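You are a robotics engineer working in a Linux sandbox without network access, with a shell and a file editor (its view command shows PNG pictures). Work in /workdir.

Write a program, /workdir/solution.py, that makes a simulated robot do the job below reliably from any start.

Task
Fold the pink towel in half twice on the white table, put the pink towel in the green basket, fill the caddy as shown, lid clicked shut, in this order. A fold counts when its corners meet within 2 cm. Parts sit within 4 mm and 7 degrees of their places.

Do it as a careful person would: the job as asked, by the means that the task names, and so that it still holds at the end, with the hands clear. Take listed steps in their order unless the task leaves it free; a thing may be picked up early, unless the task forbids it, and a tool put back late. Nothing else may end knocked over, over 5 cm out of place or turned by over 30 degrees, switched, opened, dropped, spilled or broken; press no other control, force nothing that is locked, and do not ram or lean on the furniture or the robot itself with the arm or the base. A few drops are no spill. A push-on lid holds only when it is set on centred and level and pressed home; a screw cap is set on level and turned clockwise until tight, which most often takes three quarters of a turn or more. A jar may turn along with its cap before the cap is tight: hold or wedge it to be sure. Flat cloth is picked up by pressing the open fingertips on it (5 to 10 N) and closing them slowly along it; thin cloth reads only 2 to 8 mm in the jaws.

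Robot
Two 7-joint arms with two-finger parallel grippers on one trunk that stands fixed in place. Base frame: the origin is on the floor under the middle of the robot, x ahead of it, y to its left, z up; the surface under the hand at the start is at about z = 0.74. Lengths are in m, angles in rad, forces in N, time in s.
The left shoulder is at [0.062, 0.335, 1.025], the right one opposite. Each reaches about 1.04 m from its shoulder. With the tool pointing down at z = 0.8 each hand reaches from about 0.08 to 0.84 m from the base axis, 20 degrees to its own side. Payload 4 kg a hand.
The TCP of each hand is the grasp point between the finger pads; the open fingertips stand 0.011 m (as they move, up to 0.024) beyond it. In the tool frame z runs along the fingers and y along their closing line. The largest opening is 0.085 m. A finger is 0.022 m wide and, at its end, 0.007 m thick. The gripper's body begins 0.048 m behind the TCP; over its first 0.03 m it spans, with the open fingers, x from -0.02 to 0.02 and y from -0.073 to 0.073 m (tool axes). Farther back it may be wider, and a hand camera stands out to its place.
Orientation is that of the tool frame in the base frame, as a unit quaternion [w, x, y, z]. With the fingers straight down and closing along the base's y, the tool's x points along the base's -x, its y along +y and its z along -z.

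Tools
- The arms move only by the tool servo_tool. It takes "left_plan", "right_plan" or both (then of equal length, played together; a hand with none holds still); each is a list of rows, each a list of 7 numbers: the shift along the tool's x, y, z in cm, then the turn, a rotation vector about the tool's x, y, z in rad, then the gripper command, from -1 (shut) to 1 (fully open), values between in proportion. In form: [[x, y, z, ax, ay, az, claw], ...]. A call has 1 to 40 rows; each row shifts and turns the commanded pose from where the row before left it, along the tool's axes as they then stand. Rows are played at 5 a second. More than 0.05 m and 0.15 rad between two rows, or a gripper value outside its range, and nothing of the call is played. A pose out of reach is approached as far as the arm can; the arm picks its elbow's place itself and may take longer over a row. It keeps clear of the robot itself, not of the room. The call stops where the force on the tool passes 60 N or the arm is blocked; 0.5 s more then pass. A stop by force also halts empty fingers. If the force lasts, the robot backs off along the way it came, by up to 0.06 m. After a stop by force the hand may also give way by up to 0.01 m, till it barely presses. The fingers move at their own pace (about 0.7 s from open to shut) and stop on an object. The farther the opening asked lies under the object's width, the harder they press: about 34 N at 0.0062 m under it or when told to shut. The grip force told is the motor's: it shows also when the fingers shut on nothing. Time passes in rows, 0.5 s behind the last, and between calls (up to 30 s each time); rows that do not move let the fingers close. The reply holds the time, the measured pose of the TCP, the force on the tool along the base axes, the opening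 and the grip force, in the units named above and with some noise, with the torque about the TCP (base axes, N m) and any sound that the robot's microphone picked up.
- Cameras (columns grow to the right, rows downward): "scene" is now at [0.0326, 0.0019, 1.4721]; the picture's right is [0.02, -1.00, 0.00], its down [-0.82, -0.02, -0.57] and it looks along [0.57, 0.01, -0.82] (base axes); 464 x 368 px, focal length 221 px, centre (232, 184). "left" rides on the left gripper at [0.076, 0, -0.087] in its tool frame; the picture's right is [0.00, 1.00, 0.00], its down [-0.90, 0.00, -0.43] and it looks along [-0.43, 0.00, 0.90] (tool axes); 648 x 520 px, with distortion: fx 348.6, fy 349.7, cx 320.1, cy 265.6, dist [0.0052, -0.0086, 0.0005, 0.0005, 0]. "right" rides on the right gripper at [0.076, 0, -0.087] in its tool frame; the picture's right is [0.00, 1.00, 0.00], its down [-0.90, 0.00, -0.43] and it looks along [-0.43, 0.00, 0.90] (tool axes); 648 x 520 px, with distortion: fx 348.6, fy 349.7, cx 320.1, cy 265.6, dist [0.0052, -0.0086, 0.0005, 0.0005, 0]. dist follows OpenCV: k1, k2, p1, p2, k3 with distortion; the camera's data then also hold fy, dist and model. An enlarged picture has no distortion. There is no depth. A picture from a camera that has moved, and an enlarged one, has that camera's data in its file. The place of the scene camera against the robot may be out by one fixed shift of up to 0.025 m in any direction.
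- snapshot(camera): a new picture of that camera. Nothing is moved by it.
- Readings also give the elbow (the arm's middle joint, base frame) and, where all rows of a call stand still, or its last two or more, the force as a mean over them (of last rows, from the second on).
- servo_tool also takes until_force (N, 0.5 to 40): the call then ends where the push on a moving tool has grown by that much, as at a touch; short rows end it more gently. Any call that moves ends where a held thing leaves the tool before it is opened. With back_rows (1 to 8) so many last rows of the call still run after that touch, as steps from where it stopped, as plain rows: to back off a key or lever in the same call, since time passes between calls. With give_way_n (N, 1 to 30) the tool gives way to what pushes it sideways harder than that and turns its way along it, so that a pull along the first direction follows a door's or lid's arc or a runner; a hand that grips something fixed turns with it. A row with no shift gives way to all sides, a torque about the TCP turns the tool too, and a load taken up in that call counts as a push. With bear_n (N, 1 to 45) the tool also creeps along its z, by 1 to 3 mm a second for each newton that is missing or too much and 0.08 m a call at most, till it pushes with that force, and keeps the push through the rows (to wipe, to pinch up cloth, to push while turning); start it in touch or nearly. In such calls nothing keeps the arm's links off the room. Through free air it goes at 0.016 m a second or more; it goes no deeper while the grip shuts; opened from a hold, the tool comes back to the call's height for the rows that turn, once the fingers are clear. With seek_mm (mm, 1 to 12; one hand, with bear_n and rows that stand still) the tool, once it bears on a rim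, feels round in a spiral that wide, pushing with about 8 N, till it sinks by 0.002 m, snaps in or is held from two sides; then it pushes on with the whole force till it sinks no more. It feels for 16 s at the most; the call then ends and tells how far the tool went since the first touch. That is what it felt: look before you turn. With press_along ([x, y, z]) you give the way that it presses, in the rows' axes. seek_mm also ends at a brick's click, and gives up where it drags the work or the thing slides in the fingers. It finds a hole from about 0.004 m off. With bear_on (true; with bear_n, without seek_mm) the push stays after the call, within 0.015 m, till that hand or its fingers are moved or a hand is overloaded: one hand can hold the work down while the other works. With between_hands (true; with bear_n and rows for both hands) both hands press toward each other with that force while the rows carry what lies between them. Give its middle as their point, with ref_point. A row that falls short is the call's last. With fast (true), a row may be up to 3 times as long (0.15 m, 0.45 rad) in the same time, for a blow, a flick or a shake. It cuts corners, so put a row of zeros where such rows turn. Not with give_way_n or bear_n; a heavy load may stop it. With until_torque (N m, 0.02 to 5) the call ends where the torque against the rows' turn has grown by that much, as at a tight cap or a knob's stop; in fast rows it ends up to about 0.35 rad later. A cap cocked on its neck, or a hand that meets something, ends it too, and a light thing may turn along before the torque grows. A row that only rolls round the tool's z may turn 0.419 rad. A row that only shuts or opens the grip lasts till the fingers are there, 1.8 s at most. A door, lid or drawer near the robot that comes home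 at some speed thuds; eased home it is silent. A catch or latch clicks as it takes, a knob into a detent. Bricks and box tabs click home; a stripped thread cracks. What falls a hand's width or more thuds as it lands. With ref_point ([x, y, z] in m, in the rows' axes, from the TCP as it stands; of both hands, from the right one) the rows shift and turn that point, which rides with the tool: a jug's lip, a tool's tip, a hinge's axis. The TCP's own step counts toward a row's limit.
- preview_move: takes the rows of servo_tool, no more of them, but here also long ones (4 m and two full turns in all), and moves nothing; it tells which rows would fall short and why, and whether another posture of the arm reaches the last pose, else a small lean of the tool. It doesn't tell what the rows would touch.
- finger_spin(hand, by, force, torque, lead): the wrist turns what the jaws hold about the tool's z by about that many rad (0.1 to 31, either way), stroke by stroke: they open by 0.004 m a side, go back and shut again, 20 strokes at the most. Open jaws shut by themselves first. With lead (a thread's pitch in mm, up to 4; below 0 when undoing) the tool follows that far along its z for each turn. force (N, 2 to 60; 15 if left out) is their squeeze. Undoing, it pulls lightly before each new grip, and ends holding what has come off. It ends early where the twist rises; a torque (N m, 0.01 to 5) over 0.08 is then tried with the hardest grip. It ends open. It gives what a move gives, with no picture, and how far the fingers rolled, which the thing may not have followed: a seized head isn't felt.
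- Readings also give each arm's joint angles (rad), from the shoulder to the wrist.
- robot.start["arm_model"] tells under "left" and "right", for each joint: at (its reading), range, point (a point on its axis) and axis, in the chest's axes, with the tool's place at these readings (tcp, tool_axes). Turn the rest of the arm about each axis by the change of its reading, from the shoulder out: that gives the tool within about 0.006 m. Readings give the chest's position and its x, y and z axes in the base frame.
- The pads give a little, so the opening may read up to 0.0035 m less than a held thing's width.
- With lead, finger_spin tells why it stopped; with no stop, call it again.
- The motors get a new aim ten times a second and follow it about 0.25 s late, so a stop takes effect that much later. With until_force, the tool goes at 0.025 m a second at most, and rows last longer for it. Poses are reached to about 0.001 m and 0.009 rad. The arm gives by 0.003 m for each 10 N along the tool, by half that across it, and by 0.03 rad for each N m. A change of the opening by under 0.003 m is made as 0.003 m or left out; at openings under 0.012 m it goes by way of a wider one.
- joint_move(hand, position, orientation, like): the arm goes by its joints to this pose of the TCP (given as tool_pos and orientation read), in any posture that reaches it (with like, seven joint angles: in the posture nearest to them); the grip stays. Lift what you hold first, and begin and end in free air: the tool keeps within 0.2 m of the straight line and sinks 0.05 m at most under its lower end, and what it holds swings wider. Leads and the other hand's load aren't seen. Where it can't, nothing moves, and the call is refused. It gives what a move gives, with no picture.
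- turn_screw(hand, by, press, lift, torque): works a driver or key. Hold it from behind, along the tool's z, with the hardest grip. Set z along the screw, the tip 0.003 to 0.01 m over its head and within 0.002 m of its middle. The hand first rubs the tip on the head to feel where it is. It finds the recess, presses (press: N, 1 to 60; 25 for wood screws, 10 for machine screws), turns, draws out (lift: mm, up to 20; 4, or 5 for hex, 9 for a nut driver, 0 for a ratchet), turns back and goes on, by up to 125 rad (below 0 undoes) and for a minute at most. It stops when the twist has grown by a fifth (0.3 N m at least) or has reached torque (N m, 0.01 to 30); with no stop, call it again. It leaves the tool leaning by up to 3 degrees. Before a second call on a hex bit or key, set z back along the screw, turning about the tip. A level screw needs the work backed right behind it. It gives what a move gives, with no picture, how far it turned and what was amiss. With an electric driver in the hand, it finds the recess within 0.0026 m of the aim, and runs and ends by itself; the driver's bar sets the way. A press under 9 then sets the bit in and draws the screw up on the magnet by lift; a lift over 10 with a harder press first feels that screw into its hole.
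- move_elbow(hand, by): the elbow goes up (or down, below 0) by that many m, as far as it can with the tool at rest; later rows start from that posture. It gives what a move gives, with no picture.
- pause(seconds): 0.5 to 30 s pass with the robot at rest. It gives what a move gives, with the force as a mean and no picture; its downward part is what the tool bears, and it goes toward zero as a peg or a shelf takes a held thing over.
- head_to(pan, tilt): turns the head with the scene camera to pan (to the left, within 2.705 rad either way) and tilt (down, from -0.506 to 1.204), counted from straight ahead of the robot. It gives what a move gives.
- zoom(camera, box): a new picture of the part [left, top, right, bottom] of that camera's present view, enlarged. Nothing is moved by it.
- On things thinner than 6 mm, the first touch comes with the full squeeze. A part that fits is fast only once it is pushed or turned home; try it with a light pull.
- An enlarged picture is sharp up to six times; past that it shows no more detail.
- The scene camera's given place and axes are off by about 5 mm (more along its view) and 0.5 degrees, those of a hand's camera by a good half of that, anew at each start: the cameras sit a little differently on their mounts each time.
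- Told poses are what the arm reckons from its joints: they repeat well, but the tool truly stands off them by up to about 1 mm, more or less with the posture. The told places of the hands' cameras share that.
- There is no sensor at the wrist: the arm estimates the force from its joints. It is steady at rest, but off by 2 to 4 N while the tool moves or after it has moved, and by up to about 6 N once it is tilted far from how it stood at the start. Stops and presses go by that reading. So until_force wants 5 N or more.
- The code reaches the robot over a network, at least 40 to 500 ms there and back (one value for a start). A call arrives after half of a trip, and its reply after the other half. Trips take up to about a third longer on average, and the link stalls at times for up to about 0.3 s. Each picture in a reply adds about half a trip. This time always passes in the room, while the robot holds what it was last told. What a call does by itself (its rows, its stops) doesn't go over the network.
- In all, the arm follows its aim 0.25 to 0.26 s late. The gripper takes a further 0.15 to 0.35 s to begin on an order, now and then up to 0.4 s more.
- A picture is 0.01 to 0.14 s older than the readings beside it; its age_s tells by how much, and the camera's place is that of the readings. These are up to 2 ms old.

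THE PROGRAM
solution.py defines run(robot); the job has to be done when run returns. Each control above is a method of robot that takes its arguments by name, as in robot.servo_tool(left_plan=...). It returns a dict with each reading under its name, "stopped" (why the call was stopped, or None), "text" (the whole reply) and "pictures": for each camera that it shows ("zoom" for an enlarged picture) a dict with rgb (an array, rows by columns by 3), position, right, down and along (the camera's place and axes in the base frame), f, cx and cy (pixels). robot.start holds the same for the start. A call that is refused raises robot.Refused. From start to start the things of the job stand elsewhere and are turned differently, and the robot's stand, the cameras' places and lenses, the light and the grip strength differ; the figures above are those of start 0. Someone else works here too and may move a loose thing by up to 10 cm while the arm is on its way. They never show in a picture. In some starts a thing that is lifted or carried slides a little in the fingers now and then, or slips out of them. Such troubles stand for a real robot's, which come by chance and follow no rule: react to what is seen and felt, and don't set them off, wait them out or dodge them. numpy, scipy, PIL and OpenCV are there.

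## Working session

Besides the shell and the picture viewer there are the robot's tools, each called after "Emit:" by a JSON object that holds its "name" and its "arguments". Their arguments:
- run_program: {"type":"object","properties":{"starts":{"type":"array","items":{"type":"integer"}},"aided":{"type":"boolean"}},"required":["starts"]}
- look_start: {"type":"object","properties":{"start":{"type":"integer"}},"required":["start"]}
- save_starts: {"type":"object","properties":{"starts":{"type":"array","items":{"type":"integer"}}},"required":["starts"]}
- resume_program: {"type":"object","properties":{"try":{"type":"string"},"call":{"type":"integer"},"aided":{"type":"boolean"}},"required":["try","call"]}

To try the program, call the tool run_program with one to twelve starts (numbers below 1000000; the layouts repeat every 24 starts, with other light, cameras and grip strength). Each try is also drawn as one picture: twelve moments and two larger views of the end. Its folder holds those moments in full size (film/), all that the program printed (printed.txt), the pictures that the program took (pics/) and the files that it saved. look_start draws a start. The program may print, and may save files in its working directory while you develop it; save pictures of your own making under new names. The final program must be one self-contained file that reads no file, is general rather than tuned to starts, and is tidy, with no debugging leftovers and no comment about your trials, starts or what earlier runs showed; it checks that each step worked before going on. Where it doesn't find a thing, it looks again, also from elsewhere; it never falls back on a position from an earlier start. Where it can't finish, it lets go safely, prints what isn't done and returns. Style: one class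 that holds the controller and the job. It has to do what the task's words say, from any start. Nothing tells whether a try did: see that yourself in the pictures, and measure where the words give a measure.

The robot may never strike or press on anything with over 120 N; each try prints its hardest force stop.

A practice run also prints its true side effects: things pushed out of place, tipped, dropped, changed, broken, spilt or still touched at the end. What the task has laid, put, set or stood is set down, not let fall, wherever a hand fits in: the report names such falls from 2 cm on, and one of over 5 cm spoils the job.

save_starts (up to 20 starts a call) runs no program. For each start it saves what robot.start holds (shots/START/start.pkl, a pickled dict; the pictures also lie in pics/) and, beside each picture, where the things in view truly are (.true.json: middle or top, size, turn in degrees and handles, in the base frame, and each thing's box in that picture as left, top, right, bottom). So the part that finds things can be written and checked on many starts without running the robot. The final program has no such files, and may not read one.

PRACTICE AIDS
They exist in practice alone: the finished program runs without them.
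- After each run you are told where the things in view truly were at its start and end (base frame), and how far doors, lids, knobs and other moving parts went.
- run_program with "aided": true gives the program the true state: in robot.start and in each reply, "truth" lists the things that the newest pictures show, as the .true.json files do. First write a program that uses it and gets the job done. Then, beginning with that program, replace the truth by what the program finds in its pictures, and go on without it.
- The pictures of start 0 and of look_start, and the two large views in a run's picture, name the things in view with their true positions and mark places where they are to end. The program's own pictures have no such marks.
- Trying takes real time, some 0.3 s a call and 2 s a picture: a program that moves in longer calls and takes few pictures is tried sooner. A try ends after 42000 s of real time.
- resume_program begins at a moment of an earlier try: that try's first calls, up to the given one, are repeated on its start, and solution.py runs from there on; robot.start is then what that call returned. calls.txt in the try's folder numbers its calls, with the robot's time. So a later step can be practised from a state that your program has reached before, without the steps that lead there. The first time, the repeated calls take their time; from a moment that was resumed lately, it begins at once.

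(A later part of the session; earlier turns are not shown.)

```bash
cd /workdir && cat src/b2_things.py src/b3_see.py
```

```text
def loft(rings):
    """Points round a convex body, from rings of (height, half length, half width, corner radius)."""
    angles = np.radians([quarter + step for quarter in (0, 90, 180, 270) for step in (0, 15, 30, 45, 60, 75, 90)])
    signs = np.repeat([[1, 1], [-1, 1], [-1, -1], [1, -1]], 7, axis=0)
    return np.vstack([np.column_stack([signs * [x - r, y - r] + r * np.column_stack([np.cos(angles), np.sin(angles)]),
                                       np.full(len(angles), z)]) for z, x, y, r in rings])


def rounded_box(x, y, height, r):
    edge = [(0, r), (0.3 * r, 0.3 * r), (r, 0)]
    return loft([(z, x - inset, y - inset, r - inset) for rise, inset in edge for z in (rise, height - rise)])


def skin(thing):
    """Points close together all round a thing."""
    return np.vstack([np.linspace(piece, np.roll(piece, -1, 0), 12).reshape(-1, 3) for piece in thing.pieces])


def caddy_edges():
    """The edges of the caddy's top: points, the way from the top over the edge, and whether a hole lies there."""
    found = []
    for middle, half, hole in (((0, 0), CADDY[:2] / 2, 0), (PARTS["dish"].place, (0.0435, 0.0292), 0),
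                               (PARTS["comb"].place, (0.0152, 0.0042), 1)):
        for side in (np.array([1, 0]), np.array([0, 1]), np.array([-1, 0]), np.array([0, -1])):
            length = abs(across(side) @ half) - 0.002
            for s in np.linspace(-length, length, int(length / (0.0015 if hole else 0.003)) + 1):
                found.append([*(middle + side * half + s * across(side)), CADDY[2], *(-side if hole else side), hole])
    for key, radius in (("mug", 0.0266), ("tube", 0.0162), ("brush", 0.0081)):
        for angle in np.linspace(0, 2 * math.pi, 14 + int(700 * radius), endpoint=False):
            found.append([*(PARTS[key].place + radius * way(angle)), CADDY[2], *-way(angle), 1])
    found = np.array(found)
    return found[:, :3], np.column_stack([found[:, 3:5], np.zeros(len(found))]), found[:, 5] > 0


# Colours: the range of hue (degrees) and of saturation.
COLOURS = {"blue": (205, 226, 0.50, 2), "light blue": (172, 217, 0.17, 0.52), "yellow": (38, 66, 0.24, 2),
           "red": (-8, 10, 0.38, 2), "green": (95, 175, 0.22, 2), "brown": (7, 30, 0.22, 0.66),
           "orange": (14, 46, 0.36, 2), "pink": (-42, -7, 0.2, 0.7)}

# The parts in the leaflet's order, each in its own frame with the origin under its foot. pieces: convex bodies;
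# core: points inside its coloured portion; cover: the share of its outline that has its colour; turns: the turns that
# leave it the same (0: all); place: where it goes in the caddy's frame; rim and seat: the heights over the table at
# which its foot goes in and comes to rest; grip: the height of the fingertips over its foot, and its width there;
# facing: the camera's heading against it; nestle: the side of its hole against which it is stood, if it can't stand.
PARTS = {
    "dish": SimpleNamespace(
        name="soap dish", colour="blue", cover=1.0, turns=2, place=np.array([-0.0717, 0.0]),
        rim=0.036, seat=0.030, grip=0.0085, width=0.056, facing=0.0, nestle=0,
        pieces=[np.vstack([rounded_box(0.0422, 0.0277, 0.0135, 0.003), loft([(0.0195, 0.0394, 0.0249, 0.001)])])],
        core=[(x, y, 0.012) for x in (-0.036, -0.012, 0.012, 0.036) for y in (-0.022, 0, 0.022)]),
    "soap": SimpleNamespace(
        name="soap", colour="yellow", cover=1.0, turns=2, place=np.array([-0.0717, 0.0]),
        rim=0.0495, seat=0.034, grip=0.0165, width=0.04, facing=0.0, nestle=0,
        pieces=[rounded_box(0.034, 0.02, 0.027, 0.006)],
        core=[(x, y, 0.018) for x in (-0.029, 0, 0.029) for y in (-0.016, 0, 0.016)]),
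    "lid": SimpleNamespace(
        name="lid", colour="light blue", cover=1.0, turns=2, place=np.array([-0.0717, 0.0]),
        rim=0.0495, seat=0.044, grip=0.005, width=0.056, facing=0.0, nestle=0,
        pieces=[rounded_box(0.0425, 0.028, 0.023, 0.0035)],
        core=[(x, y, 0.018) for x in (-0.037, -0.012, 0.012, 0.037) for y in (-0.023, 0, 0.023)]),
    "mug": SimpleNamespace(
        name="mug", colour="red", cover=1.0, turns=0, place=np.array([0.0092, 0.0]),
        rim=0.036, seat=0.006, grip=0.055, width=0.056, facing=0.0, nestle=0,
        pieces=[loft([(z, r, r, r) for z, r in ((0, 0.022), (0.003, 0.0245), (0.088, 0.0285))])],
        core=[(*(0.021 * way(k * math.pi / 3)), z) for k in range(6) for z in (0.012, 0.078)]),
    "tube": SimpleNamespace(
        name="toothpaste", colour="green", cover=0.3, turns=2, place=np.array([0.0642, 0.0]),
        rim=0.036, seat=0.006, grip=0.092, width=0.011, facing=0.0, nestle=0,
        pieces=[loft([(0, 0.0135, 0.0118, 0.011), (0.002, 0.015, 0.0132, 0.0125), (0.022, 0.015, 0.0132, 0.0125),
                      (0.043, 0.016, 0.0122, 0.0122), (0.061, 0.0175, 0.0104, 0.0104), (0.124, 0.0225, 0.001, 0.001)])],
        core=[(*(0.011 * way(k * math.pi / 2)), z) for k in range(4) for z in (0.008, 0.052)]
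        + [(x, 0, 0.121) for x in (-0.018, -0.006, 0.006, 0.018)]),
    "comb": SimpleNamespace(
        name="comb", colour="brown", cover=0.8, turns=1, place=np.array([0.103, 0.020]),
        rim=0.036, seat=0.006, grip=0.117, width=0.006, facing=math.pi, nestle=1,
        pieces=[rounded_box(0.014, 0.003, 0.15, 0.002)],
        core=[(x, 0, z) for x in (-0.01, 0, 0.01) for z in (0.045, 0.08, 0.11, 0.143)]),
    "brush": SimpleNamespace(
        name="toothbrush", colour="orange", cover=0.9, turns=1, place=np.array([0.1033, -0.018]),
        rim=0.036, seat=0.006, grip=0.146, width=0.011, facing=math.pi / 2, nestle=-1,
        pieces=[loft([(z, r, r, r) for z, r in ((0, 0.004), (0.004, 0.0065), (0.092, 0.0065), (0.126, 0.0028))]),
                loft([(z, 0.0028, 0.0028, 0.0028) for z in (0.126, 0.151)]),
                rounded_box(0.0054, 0.0028, 0.027, 0.002) + [0, 0, 0.151]],
        core=[(0, 0, z) for z in (0.05, 0.065, 0.08, 0.095, 0.11, 0.13, 0.145)]),
}
THINGS = {**PARTS, "caddy": SimpleNamespace(name="caddy", turns=2, grip=0.008, width=0.078, facing=0.0,
                                            pieces=[rounded_box(0.124, 0.039, 0.036, 0.001)])}
TABLE_Z = 0.74
TRAY_Z = 0.744
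TRAY = np.array([0.24, 0.30])
DISH_ON_TRAY = np.array([-0.054, -0.095])
RIM_Z = 0.78
CLOTH_Z = 0.744
TOWEL = np.array([0.34, 0.255])
CADDY = np.array([0.248, 0.078, 0.036])
CADDY_EDGES = caddy_edges()

# Ways to take a corner of the towel: how far from its tip, with what opening, how deep and how leant the fingers
# come down, and the height at which its outline lies.
GRABS = {
    "first": SimpleNamespace(bite=0.02, width=0.045, depth=0.7405, level=CLOTH_Z, leans={"left": 0.0}),
    "top": SimpleNamespace(bite=0.0, width=0.05, depth=0.745, level=CLOTH_Z, leans={"left": 0.0}),
    "single": SimpleNamespace(bite=0.016, width=0.058, depth=0.738, level=CLOTH_Z, leans={"left": 0.15, "right": 0.15}),
    "double": SimpleNamespace(bite=0.019, width=0.068, depth=0.738, level=0.747, leans={"left": 0.0, "right": 0.3}),
    "stack": SimpleNamespace(bite=0.024, width=0.08, depth=0.738, level=0.752, leans={"left": 0.3}),
}
LANE_WIDTH = 0.34
HELD_GAP = 0.0013
FOLD_INSET = 0.01
SPRING_LENGTH = 0.058


def remounted(picture, mount):
    """The picture with its camera shifted and turned, in the camera's own axes."""
    axes = camera_axes(picture)
    right, down, along = turn(mount[3:]) @ axes
    return {**picture, "position": picture["position"] + mount[:3] @ axes, "right": right, "down": down, "along": along}


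def prepared(picture):
    """The picture, smoothed and with the light's colour taken out, and with nothing hidden yet."""
    raw = cv2.GaussianBlur(picture["rgb"].astype(np.float32), (0, 0), 0.8)
    some = raw[::4, ::4].reshape(-1, 3)
    grey = some[(some.max(1) > 70) & (some.max(1) < 250) & (some.min(1) > 0.68 * some.max(1))]
    cast = np.median(grey / grey.mean(1, keepdims=True), 0) if len(grey) > 100 else np.ones(3)
    burnt = np.clip((raw - 235) / 18, 0, 1)
    balanced = np.minimum(raw / cast + burnt * np.maximum(raw - raw / cast, 0), 255).astype(np.float32)
    return {**picture, "position": np.array(picture["position"], float), "smooth": raw, "tints": {},
            "hsv": cv2.cvtColor(balanced / 255, cv2.COLOR_RGB2HSV), "open": np.ones(raw.shape[:2], np.float32)}


def tint(picture, colour):
    """How surely each pixel has a colour, from 0 to 1."""
    if colour not in picture["tints"]:
        first, last, palest, deepest = COLOURS[colour]
        hue, saturation, value = np.moveaxis(picture["hsv"], 2, 0)
        off = np.abs(wrap(hue - (first + last) / 2, 360)) - (last - first) / 2
        palest = palest * (1 - 0.55 * np.clip((value - 0.94) / 0.05, 0, 1))
        margin = np.minimum.reduce([-off / 5, (saturation - palest) / 0.08, (deepest - saturation) / 0.08,
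                                    (saturation * value - 0.035) / 0.03])
        picture["tints"][colour] = np.clip(0.5 + margin, 0, 1).astype(np.float32)
    return picture["tints"][colour]


def placed(pose, points):
    return pose[0] + np.asarray(points, float) @ pose[1].T


def composed(pose, other):
    return placed(pose, other[0]), pose[1] @ other[1]


def inverse(pose):
    return -pose[0] @ pose[1], pose[1].T


def standing(xy, z, yaw):
    return at(xy, z), turn([0, 0, yaw])


def shadow(picture, bodies, margin=0):
    """The pixels that convex bodies (points of the base frame) cover."""
    mask = np.zeros(picture["open"].shape, np.uint8)
    for body in bodies:
        pixels = project(picture, body)
        pixels = pixels[pixels[:, 0] > -5000]
        if len(pixels) > 2:
            hull = cv2.convexHull(np.round(pixels * 8).astype(np.int32))
            cv2.fillConvexPoly(mask, hull, 1, shift=3)
            if margin:
                cv2.polylines(mask, [hull], True, 1, 2 * margin, shift=3)
    return mask > 0


def hidden(picture, bodies, margin=4):
    return {**picture, "open": picture["open"] * ~shadow(picture, bodies, margin)}


def fingertip(opening):
    """How far the fingertips stand beyond the TCP."""
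    return 0.011 + 0.92 * (math.sqrt(0.05714 ** 2 - (opening / 2 - 0.0049) ** 2) - 0.04304)


def block(xs, ys, zs):
    return np.array([(x, y, z) for x in xs for y in ys for z in zs], float)


def fingers(opening):
    """The gripper as convex bodies in the tool frame."""
    inner, tip = opening / 2, fingertip(opening)
    bodies = [block((-0.02, 0.02), (-0.04, 0.04), (-0.11, -0.069))]
    for side in (1, -1):
        bodies.append(block((-0.0115, 0.0115), (side * inner, side * (inner + 0.0145)), (tip - 0.04, tip)))
        bodies.append(np.vstack([block((-0.014, 0.014), (side * inner, side * (inner + 0.03)), [tip - 0.045]),
                                 block((-0.02, 0.02), (side * 0.006, side * 0.075), [-0.085]),
                                 block((-0.014, 0.014), [side * (inner + 0.038)], [tip - 0.07])]))
    return bodies


def lattice(middle, half, cell):
    """The points of a level grid; its first index runs along x."""
    steps = [np.arange(-h, h + cell / 2, cell) for h in np.broadcast_to(half, 2)]
    return np.stack(np.meshgrid(middle[0] + steps[0], middle[1] + steps[1], indexing="ij"), -1)


def laid_out(picture, image, grid, z):
    """An image's values where the grid's points lie at a height."""
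    return sample(image, project(picture, np.dstack([grid, np.full(grid.shape[:2], z)])))


def best_votes(grid, yaws, ballots, count):
    """The best places and yaws; ballots(yaw) gives maps over the grid, each with the offset at which it is read."""
    cell = grid[1, 0, 0] - grid[0, 0, 0]
    rows, columns = grid.shape[:2]
    best, best_yaw = np.full((rows, columns), -np.inf), np.zeros((rows, columns))
    for yaw in yaws:
        total = np.zeros((rows, columns), np.float32)
        for image, offset in ballots(yaw):
            i, j = (int(round(v / cell)) for v in offset[:2])
            if abs(i) < rows and abs(j) < columns:
                total[max(-i, 0):rows - max(i, 0), max(-j, 0):columns - max(j, 0)] += \
                    image[max(i, 0):rows - max(-i, 0), max(j, 0):columns - max(-j, 0)]
        best_yaw[total > best] = yaw
        best = np.maximum(best, total)
    found = []
    for _ in range(count):
        peak = np.unravel_index(np.argmax(cv2.GaussianBlur(best, (0, 0), 0.6)), best.shape)
        found.append((grid[peak], best_yaw[peak], best[peak]))
        best = np.where(np.linalg.norm(grid - grid[peak], axis=2) < 0.025, 0, best)
    return found


def strongest_steps(picture, pixels, normals, reach, weigh):
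    """For each pixel, how far along its normal the picture has an edge, and whether it has one at all."""
    steps = np.arange(-reach - 3, reach + 3.1, 0.5)
    lines = pixels[:, None] + steps[:, None] * normals[:, None]
    values = sample(picture["smooth"], lines)
    slope = np.linalg.norm(np.gradient(values, axis=1), axis=2)
    seen = ndimage.minimum_filter1d(sample(picture["open"], lines), 9, axis=1) > 0.99
    score = weigh(lines, values, slope) * seen * (slope >= ndimage.maximum_filter1d(slope, 3, axis=1))
    peak = 6 + np.argmax((score * np.exp(-0.7 * (steps / reach) ** 2))[:, 6:-6], axis=1)
    index = np.arange(len(pixels))
    before, here, after = (slope[index, peak + k] for k in (-1, 0, 1))
    fraction = np.clip((after - before) / np.maximum(2 * (2 * here - before - after), 1e-6), -0.5, 0.5)
    return steps[peak] + 0.5 * fraction, score[index, peak] > 1, seen[:, len(steps) // 2]


def part_matches(part, picture, pose, reach):
    """Points on the part's outline, their normals in the picture, and where the picture has that edge."""
    points, normals = [], []
    for piece in part.pieces:
        pixels = project(picture, placed(pose, piece))
        ring = cv2.convexHull(pixels.astype(np.float32), returnPoints=False)[:, 0]
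        sides = np.roll(pixels[ring], -1, 0) - pixels[ring]
        lengths = np.linalg.norm(sides, axis=1)
        ends = np.cumsum(lengths)
        along = np.linspace(0, ends[-1], int(np.clip(ends[-1] / 4, 12, 160)), endpoint=False)
        side = np.minimum(np.searchsorted(ends, along, side="right"), len(ring) - 1)
        share = ((ends[side] - along) / np.maximum(lengths[side], 1e-6))[:, None]
        points.append(share * piece[ring[side]] + (1 - share) * piece[np.roll(ring, -1)[side]])
        normals.append(sides[side, ::-1] * [1, -1] / np.maximum(lengths[side, None], 1e-6))
    points, normals = np.vstack(points), np.vstack(normals)
    pixels = project(picture, placed(pose, points))

    def weigh(lines, values, slope):
        own = sample(tint(picture, part.colour), lines)
        return slope * np.clip(np.roll(own, 4, 1) - np.roll(own, -5, 1) - 0.25, 0, 1)

    off, found, seen = strongest_steps(picture, pixels, normals, reach, weigh)
    return points, normals, pixels + off[:, None] * normals, found, seen


def caddy_matches(picture, pose, reach):
    """Points on the edges of the caddy's top, their normals in the picture, and where the picture has that edge."""
    points, ways, hole = CADDY_EDGES
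    pixels = project(picture, placed(pose, points))
    sides = project(picture, placed(pose, points + 0.001 * np.cross(UP, ways))) - pixels
    normals = sides[:, ::-1] * [-1, 1] / np.maximum(np.linalg.norm(sides, axis=1, keepdims=True), 1e-6)

    def weigh(lines, values, slope):
        light = np.log(values.mean(2) + 20)
        fall = np.roll(light, 2, 1) - np.roll(light, -2, 1)
        _, saturation, value = np.moveaxis(sample(picture["hsv"], lines), 2, 0)
        plain = ndimage.maximum_filter1d(saturation * np.minimum(value / 0.4, 1), 11, axis=1) < 0.3
        return plain * np.sqrt(np.clip(np.where(hole[:, None], fall, np.abs(fall)) / 0.03, 0, 9))

    off, found, seen = strongest_steps(picture, pixels, normals, reach, weigh)
    return points, normals, pixels + off[:, None] * normals, found, seen


def fitted(pictures, matches, pose, doubt, pivot=None, mount_doubt=(0,) * 6, reaches=(10, 6, 3, 3)):
    """Moves a body till its edges lie on those of the pictures.

    doubt is how far the body may be off in each of three shifts and three turns about the pivot (a pose), and
    mount_doubt the same for the camera on its mount. Gives the pose, the mount, the share of the edge points in
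    view that fit, and their number.
    """
    centre, frame = pivot or (pose[0], np.eye(3))
    doubt = np.array([*doubt, *mount_doubt], float)
    free = doubt > 0

    def guess(values):
        change = np.zeros(12)
        change[free] = values * doubt[free]
        swing = turn(frame @ change[3:6])
        return ((centre + frame @ change[:3] + swing @ (pose[0] - centre), swing @ pose[1]), change[6:],
                [remounted(picture, change[6:]) for picture in pictures] if free[6:].any() else pictures)

    def misses(values, edges):
        moved, _, views = guess(values)
        return np.concatenate([np.sum((project(view, placed(moved, points[found])) - pixels[found]) * normals[found], 1)
                               for view, (points, normals, pixels, found, _) in zip(views, edges)])

    values = np.zeros(free.sum())
    for reach in reaches:
        moved, _, views = guess(values)
        edges = [matches(view, moved, reach) for view in views]
        for _ in range(4):
            miss = misses(values, edges)
            slopes = np.column_stack([(misses(values + 0.01 * step, edges) - miss) / 0.01 for step in np.eye(len(values))])
            weighted = slopes.T * 0.5 / (1 + (miss / (0.25 * reach)) ** 2)
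            values = values - np.linalg.solve(weighted @ slopes + np.eye(len(values)), weighted @ miss + values)
    good = int(np.sum(np.abs(misses(values, edges)) < 1.3))
    return (*guess(values)[:2], good / max(sum(edge[4].sum() for edge in edges), 1), good)


def part_fit(part, pictures, pose, doubt, **options):
    return fitted(pictures, lambda *arguments: part_matches(part, *arguments), pose, doubt, **options)


def likeness(part, pictures, pose):
    """How much more of the part's colour lies within its outline than just outside of it, from 0 to about 1."""
    inside, outside, area, rim = 0.0, 0.0, 0.0, 0.0
    for picture in pictures:
        bodies = [placed(pose, piece) for piece in part.pieces]
        body = shadow(picture, bodies) * picture["open"]
        ring = (shadow(picture, bodies, 7) & ~shadow(picture, bodies, 2)) * picture["open"]
        own = tint(picture, part.colour)
        inside, outside = inside + np.sum(body * own), outside + np.sum(ring * own)
        area, rim = area + body.sum(), rim + ring.sum()
    return min(inside / max(area, 150) / part.cover, 1.1) - 2 * outside / max(rim, 1)


def find_part(part, pictures, middle, half, foot=TRAY_Z, rest=np.eye(3)):
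    """The pose of a part that stands (or rests as given) near a place, and how well the pictures bear it out."""
    grid = lattice(middle, half, 0.003)
    core = np.array(part.core) @ rest.T
    maps = {}
    for z in np.unique(core[:, 2].round(3)):
        seen = sum(laid_out(picture, picture["open"], grid, foot + z) for picture in pictures)
        own = sum(laid_out(picture, tint(picture, part.colour) * picture["open"], grid, foot + z) for picture in pictures)
        maps[z] = cv2.GaussianBlur((own / (seen + 0.3)).astype(np.float32), (0, 0), 0.7)
    span = 2 * math.pi if rest[2, 2] < 0.5 else math.pi * (part.turns > 0 and part is not PARTS["brush"])

    def ballots(yaw):
        return [(maps[point[2].round(3)], point) for point in core @ turn([0, 0, yaw]).T]

    sway = 0.02 if part.turns == 1 else 0.0
    found = [(None, 0.0)]
    for xy, yaw, votes in best_votes(grid, np.arange(0, span + 0.01, math.pi / 18), ballots, 4):
        if votes > 0.15 * len(core):
            pose = part_fit(part, pictures, (at(xy, foot), turn([0, 0, yaw]) @ rest),
                            (0.004, 0.004, 0.002, sway, sway, 0.2 * (span > 0)), reaches=(8, 5, 3))[0]
            found.append((pose, likeness(part, pictures, pose)))
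    return max(found, key=lambda candidate: candidate[1])


def find_caddy(pictures, middle, half, filled=()):
    """The pose of the caddy near a place, the share of its edge points in view that fit, and their number."""
    grid = lattice(middle, np.add(half, 0.13), 0.0025)
    falls = np.zeros((16, *grid.shape[:2]), np.float32)
    for picture in pictures:
        light = cv2.GaussianBlur(laid_out(picture, np.log(picture["smooth"].mean(2) + 20), grid, TABLE_Z + CADDY[2]),
                                 (0, 0), 0.6)
        plain = picture["open"] * (picture["hsv"][..., 1] * np.minimum(picture["hsv"][..., 2] / 0.4, 1) < 0.3)
        plain = cv2.erode(laid_out(picture, plain.astype(np.float32), grid, TABLE_Z + CADDY[2]), np.ones((3, 3))) > 0.9
        along_x, along_y = np.gradient(-light)
        strength = plain * np.minimum(np.hypot(along_x, along_y) / 0.05, 1)
        for k in range(16):
            falls[k] += strength * np.maximum(np.cos(np.arctan2(along_y, along_x) - k * math.pi / 8), 0) ** 8
    falls = np.array([cv2.dilate(fall, np.ones((3, 3))) for fall in falls / len(pictures)])
    either = 0.5 * np.maximum(falls, np.roll(falls, 8, 0))
    contents = [(8 * np.mean([laid_out(picture, tint(picture, part.colour), grid, TABLE_Z + part.seat + z)
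                              for picture in pictures], 0) / len(part.core), at(part.place, 0) + [x, y, 0])
                for part in (PARTS[key] for key in filled) for x, y, z in part.core]
    points, ways, hole = (values[::2] for values in CADDY_EDGES)

    def ballots(yaw):
        swing = turn([0, 0, yaw])
        bins = np.round((np.arctan2(ways[:, 1], ways[:, 0]) + yaw) * 8 / math.pi).astype(int) % 16
        return ([((falls if deep else either)[k], swing @ point) for point, k, deep in zip(points, bins, hole)]
                + [(image, swing @ point) for image, point in contents])

    found = []
    for xy, yaw, _ in best_votes(grid, np.radians(np.arange(0, 360, 3)), ballots, 3):
        pose = standing(xy, TABLE_Z, yaw)
        found.append(caddy_fit(pictures, pose, filled))
    return max(found, key=lambda candidate: candidate[1] * candidate[2])


def seated(part, caddy):
    return placed(caddy, at(part.place, part.seat)), caddy[1]


def caddy_fit(pictures, pose, filled=(), reaches=(8, 5, 3, 3)):
    contents = [placed(seated(PARTS[key], pose), piece) for key in filled for piece in PARTS[key].pieces]
    pose, _, share, count = fitted([hidden(picture, contents) for picture in pictures], caddy_matches, pose,
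                                   (0.005, 0.005, 0.0015, 0, 0, 0.05), reaches=reaches)
    return pose, share, count
```

```bash
cd /workdir && cat src/b4_cloth.py src/c_motion.py
```

```text
def patches(picture, colour, middle, half, z, cell=0.001):
    """The outlines of a colour's patches on a level, largest first, each with whether its points are true edges."""
    grid = lattice(middle, half, cell)
    mask = cv2.GaussianBlur(laid_out(picture, tint(picture, colour), grid, z), (0, 0), 0.001 / cell) > 0.5
    seen = cv2.erode(np.uint8(laid_out(picture, picture["open"], grid, z) > 0.99), np.ones((5, 5)), borderValue=0)
    disc = cv2.getStructuringElement(cv2.MORPH_ELLIPSE, (int(0.004 / cell) | 1,) * 2)
    mask = cv2.morphologyEx(cv2.morphologyEx(np.uint8(mask), cv2.MORPH_CLOSE, disc), cv2.MORPH_OPEN, disc)
    rings = sorted(cv2.findContours(mask, cv2.RETR_EXTERNAL, cv2.CHAIN_APPROX_NONE)[0], key=cv2.contourArea, reverse=True)
    return [(grid[ring[:, 0, 1], ring[:, 0, 0]], seen[ring[:, 0, 1], ring[:, 0, 0]] > 0)
            for ring in rings if cv2.contourArea(ring) * cell ** 2 > 0.001]


def area(outline):
    return cv2.contourArea(np.float32(outline))


def bounding_box(outline):
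    """The middle of the smallest rectangle round an outline, its size along about x and about y, and its yaw."""
    corners = cv2.boxPoints(cv2.minAreaRect(np.float32(outline * 1000))) / 1000
    yaw = wrap(heading(corners[1] - corners[0]), math.pi / 2)
    return corners.mean(0).astype(float), np.ptp(corners @ turn([0, 0, yaw])[:2, :2], axis=0), yaw


def corners_of(outline, seen, arm=0.036):
    """An outline's outer corners: the tip, the way inward, the angle, and how far its sides are from straight."""
    run = np.concatenate([[0], np.cumsum(np.linalg.norm(np.diff(outline[::3], axis=0), axis=1))])
    along = np.arange(0, run[-1], 0.002)
    points = np.column_stack([np.interp(along, run, values) for values in outline[::3].T])
    seen = np.interp(along, run, seen[::3]) > 0.99
    count = int(arm / 0.002)
    before, after = np.roll(points, count, 0) - points, np.roll(points, -count, 0) - points
    sense = np.sign(cv2.contourArea(np.float32(points), True))
    angles = np.arctan2(sense * (after[:, 0] * before[:, 1] - after[:, 1] * before[:, 0]),
                        np.sum(before * after, 1)) % (2 * math.pi)
    found = []
    for i in np.flatnonzero((angles <= ndimage.minimum_filter1d(angles, count | 1, mode="wrap")) & (angles < 2.4)):
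        if not seen[(i + np.arange(-count * 2 // 3, count * 2 // 3)) % len(points)].all():
            continue
        sides = [points[(i + k * np.arange(3, count + 1)) % len(points)] for k in (-1, 1)]
        middles = [side.mean(0) for side in sides]
        ways = [np.linalg.svd(side - middle)[2][0] for side, middle in zip(sides, middles)]
        ways = [line * np.sign(line @ (middle - points[i])) for line, middle in zip(ways, middles)]
        tip = middles[0] + ways[0] * np.linalg.lstsq(np.column_stack([ways[0], -ways[1]]), middles[1] - middles[0],
                                                     rcond=None)[0][0]
        blunt = np.linalg.norm(tip - points[i])
        found.append(SimpleNamespace(
            tip=points[i] + unit(tip - points[i]) * min(blunt, 0.004), inward=unit(ways[0] + ways[1]),
            angle=math.acos(np.clip(ways[0] @ ways[1], -1, 1)),
            flaw=max(np.std((side - middle) @ across(line)) for side, middle, line in zip(sides, middles, ways))
            + 0.2 * max(blunt - 0.004, 0)))
    return found


def towel_in(picture, middle, half, z=CLOTH_Z):
    """The towel's outline near a place and its corners."""
    found = patches(picture, "pink", middle, half, z)
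    found = [patch for patch in found if area(patch[0]) > 0.2 * area(found[0][0])]
    return (found[0][0] if found else None), [corner for patch in found for corner in corners_of(*patch)]


def columns(points):
    """Points, thinned out, with those that lie under them."""
    points = np.unique(np.round(points / 0.002), axis=0) * 0.002
    points = points[np.append(np.diff(points[:, :2], axis=0).any(1), True)]
    return np.vstack([points - drop * UP for drop in np.arange(0, points[:, 2].max() - TABLE_Z, 0.015)])


def room(place, axes, opening, points):
    """How far the gripper in a pose, with its camera and wrist, is from points."""
    x, y, z = ((points - place) @ axes).T
    inner, tip = opening / 2, fingertip(opening)
    tiers = [(-0.0115, 0.0115, inner + 0.0145, tip), (-0.014, 0.014, inner + 0.03, tip - 0.04),
             (-0.02, 0.02, inner + 0.04, -0.048), (-0.04, 0.1, 0.04, -0.07), (-0.07, 0.09, 0.05, -0.12)]
    return min(np.maximum.reduce([back - x, x - front, np.abs(y) - side, z - end]).min()
               for back, front, side, end in tiers)


class Job:
    """The controller of both arms and the job that they do. A step that didn't work raises RuntimeError."""

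    def __init__(self, robot):
        self.robot = robot
        self.state = dict(robot.start)
        self.opening = {hand: FULL_OPENING for hand in HANDS}
        self.shoulder = {hand: np.array([0.06, 0.33 * SIDE[hand], self.state["chest position"][2]]) for hand in HANDS}
        self.mount = {hand: np.zeros(6) for hand in HANDS}
        self.scene = prepared(robot.start["pictures"]["scene"])
        self.scene_shift = np.zeros(2)
        self.basket = self.tray = self.caddy = self.lane = self.caddy_spot = None
        self.loose, self.filled, self.heard = {}, [], ""
        self.facing = {hand: 0.0 for hand in HANDS}

    # ------------------------------------------------------------------ motion

    def call(self, name, **arguments):
        reply = getattr(self.robot, name)(**arguments)
        self.state.update(reply)
        self.heard += str(reply.get("heard", ""))
        return reply

    def pose(self, hand):
        w, x, y, z = self.state[hand + "_orientation"]
        return np.array(self.state[hand + "_tool_pos"]), Rotation.from_quat([x, y, z, w]).as_matrix()

    def gap(self, hand):
        return self.state[hand + "_opening"]

    def tips(self, hand):
        return placed(self.pose(hand), [0, 0, fingertip(self.gap(hand))])

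    def posture(self, hand, place, axes):
        """The joint angles that come nearest to a pose with the elbow up, and how far it is out of reach."""
        wrist = place - WRIST_TO_TCP * axes[:, 2] - self.shoulder[hand]
        span, outward = np.linalg.norm(wrist), unit(wrist[:2])
        bend = math.acos(np.clip((span ** 2 - UPPER_ARM ** 2 - FOREARM ** 2) / (2 * UPPER_ARM * FOREARM), -1, 1))
        lift = math.acos(wrist[2] / span) - math.atan2(FOREARM * math.sin(bend), UPPER_ARM + FOREARM * math.cos(bend))
        forearm = at(outward * math.sin(lift + bend), math.cos(lift + bend))
        yaw, lean = yaw_and_lean(axes)
        angles = [-SIDE[hand] * heading(wrist), lift, 0.0, bend, 0.0, math.pi - lift - bend - lean @ outward,
                  -SIDE[hand] * wrap(yaw - heading(wrist))]
        return angles, max(span - WRIST_SPAN[1], WRIST_SPAN[0] - span,
                           0.2 * (math.acos(forearm @ axes[:, 2]) - WRIST_BEND))

    def roll(self, hand, place, axes):
        """How far the last joint is from the middle of its range in a pose."""
        return -SIDE[hand] * self.posture(hand, place, axes)[0][6]

    def reaching(self, hand, tips, yaw, lean=(0.0, 0.0), opening=0.0, along=None):
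        """A waypoint with the fingertips at a place, leant no more than the arm needs to get there."""
        along = unit((tips - self.shoulder[hand])[:2]) if along is None else along
        options = []
        for extra in sorted(np.arange(-0.8, 0.81, 0.025), key=abs):
            axes = tool_axes(yaw, lean + extra * along)
            place = tips - fingertip(opening) * axes[:, 2]
            options.append((self.posture(hand, place, axes)[1], (place, axes, opening)))
            if options[-1][0] <= 0:
                break
        return min(options, key=lambda option: option[0])[1]

    def leg(self, hand, start, goal, roll):
        """Poses between two poses, as a function of 0..1, turning the way that the wrist allows."""
        (yaw0, lean0), (yaw1, lean1) = yaw_and_lean(start[1]), yaw_and_lean(goal[1])
        swing = wrap(yaw1 - yaw0)
        end_roll = roll + swing + wrap(self.roll(hand, *goal) - self.roll(hand, *start) - swing)
        if abs(end_roll) > math.pi and abs(swing) > 0.5:
            swing -= math.copysign(2 * math.pi, end_roll)
            end_roll = wrap(end_roll)

        def between(s):
            return (start[0] + s * (goal[0] - start[0]), tool_axes(yaw0 + s * swing, lean0 + s * (lean1 - lean0)))

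        return between, math.hypot(swing, np.linalg.norm(lean1 - lean0)), end_roll

    def follow(self, paths, step=0.04, rest=0, **options):
        """Leads the hands through their waypoints (place, axes, opening; None keeps a value); tells of a stop."""
        plans = {hand: [] for hand in paths}
        now = {hand: (*self.pose(hand), self.opening[hand]) for hand in paths}
        roll = {hand: -SIDE[hand] * self.state[hand + "_joint angles"][6] for hand in paths}
        for waypoints in zip(*paths.values()):
            legs, count = {}, 1
            for hand, waypoint in zip(paths, waypoints):
                goal = [old if new is None else new for old, new in zip(now[hand], waypoint)]
                between, angle, roll[hand] = self.leg(hand, now[hand][:2], goal[:2], roll[hand])
                count = max(count, math.ceil(np.linalg.norm(goal[0] - now[hand][0]) / step), math.ceil(angle / 0.14))
                legs[hand] = between, now[hand][2], goal[2]
                now[hand] = goal
            for hand, (between, first, last) in legs.items():
                for i in range(count):
                    (place, axes), (next_place, next_axes) = between(i / count), between((i + 1) / count)
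                    plans[hand].append([*(100 * axes.T @ (next_place - place)), *turn_vector(axes.T @ next_axes),
                                        claw(first + (last - first) * (i + 1) / count)])
        for plan in plans.values():
            plan += [[0.0] * 6 + plan[-1][6:]] * rest
        for first in range(0, len(next(iter(plans.values()))), 40):
            part = {hand: np.array(plan[first:first + 40]).tolist() for hand, plan in plans.items()}
            reply = self.call("servo_tool", **{hand + "_plan": plan for hand, plan in part.items()}, **options)
            for hand, plan in part.items():
                self.opening[hand] = (plan[-1][6] + 1) / 2 * FULL_OPENING
            short = any(np.linalg.norm(self.pose(hand)[0] - now[hand][0]) > 0.008 for hand in paths)
            if reply["stopped"] or "out of reach" in reply["text"]:
                break
        if "left" in paths:
            self.tuck_elbow("left")
        return reply["stopped"] or ("a hand fell short" if short else None)

    def tuck_elbow(self, hand):
        """Brings an elbow that has wandered outward back up."""
        wrist = placed(self.pose(hand), [0, 0, -WRIST_TO_TCP]) - self.shoulder[hand]
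        elbow = np.array(self.state[hand + "_elbow"]) - self.shoulder[hand]
        if SIDE[hand] * elbow[:2] @ across(unit(wrist[:2])) > 0.04 and SIDE[hand] * elbow[1] > 0.01:
            self.call("move_elbow", hand=hand, by=0.05)

    def move(self, hand, place=None, axes=None, opening=None, **options):
        return self.follow({hand: [(place, axes, opening)]}, **options)

    def shift(self, hand, by, **options):
        return self.move(hand, self.pose(hand)[0] + by, **options)

    def rise(self, *hands):
        """Takes the hands straight up to the height at which they travel."""
        if any(self.tips(hand)[2] < TRAVEL_Z - 0.02 for hand in hands):
            self.follow({hand: [self.reaching(hand, at(self.tips(hand), max(self.tips(hand)[2], TRAVEL_Z)),
                                              *yaw_and_lean(self.pose(hand)[1]), self.opening[hand])]
                         for hand in hands}, step=0.048)

    def swing(self, hand, place, axes, opening=None):
        """Takes an empty hand up and by its joints over a pose, which also puts its elbow up."""
        self.rise(hand)
        tips = place + fingertip(self.opening[hand]) * axes[:, 2]
        place, axes, _ = self.reaching(hand, at(tips, max(tips[2], TRAVEL_Z)), *yaw_and_lean(axes), self.opening[hand])
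        x, y, z, w = Rotation.from_matrix(axes).as_quat()
        try:
            self.call("joint_move", hand=hand, position=place.tolist(), orientation=[float(v) for v in (w, x, y, z)],
                      like=[float(v) for v in self.posture(hand, place, axes)[0]])
        except self.robot.Refused:
            self.move(hand, place, axes)
        if opening is not None and abs(opening - self.opening[hand]) > 0.001:
            self.move(hand, opening=opening)

    def park(self, *hands):
        """Takes empty hands out of the scene camera's view of the table's middle."""
        self.rise(*hands)
        for hand in hands:
            aside = -0.33 if hand == "right" else 0.3 if self.basket is None else np.clip(self.basket[0][1], 0.25, 0.5)
            if np.linalg.norm(self.pose(hand)[0] - [0.38, aside, 1.08]) > 0.02:
                self.swing(hand, np.array([0.38, aside, 1.08]), tool_axes(0))
```

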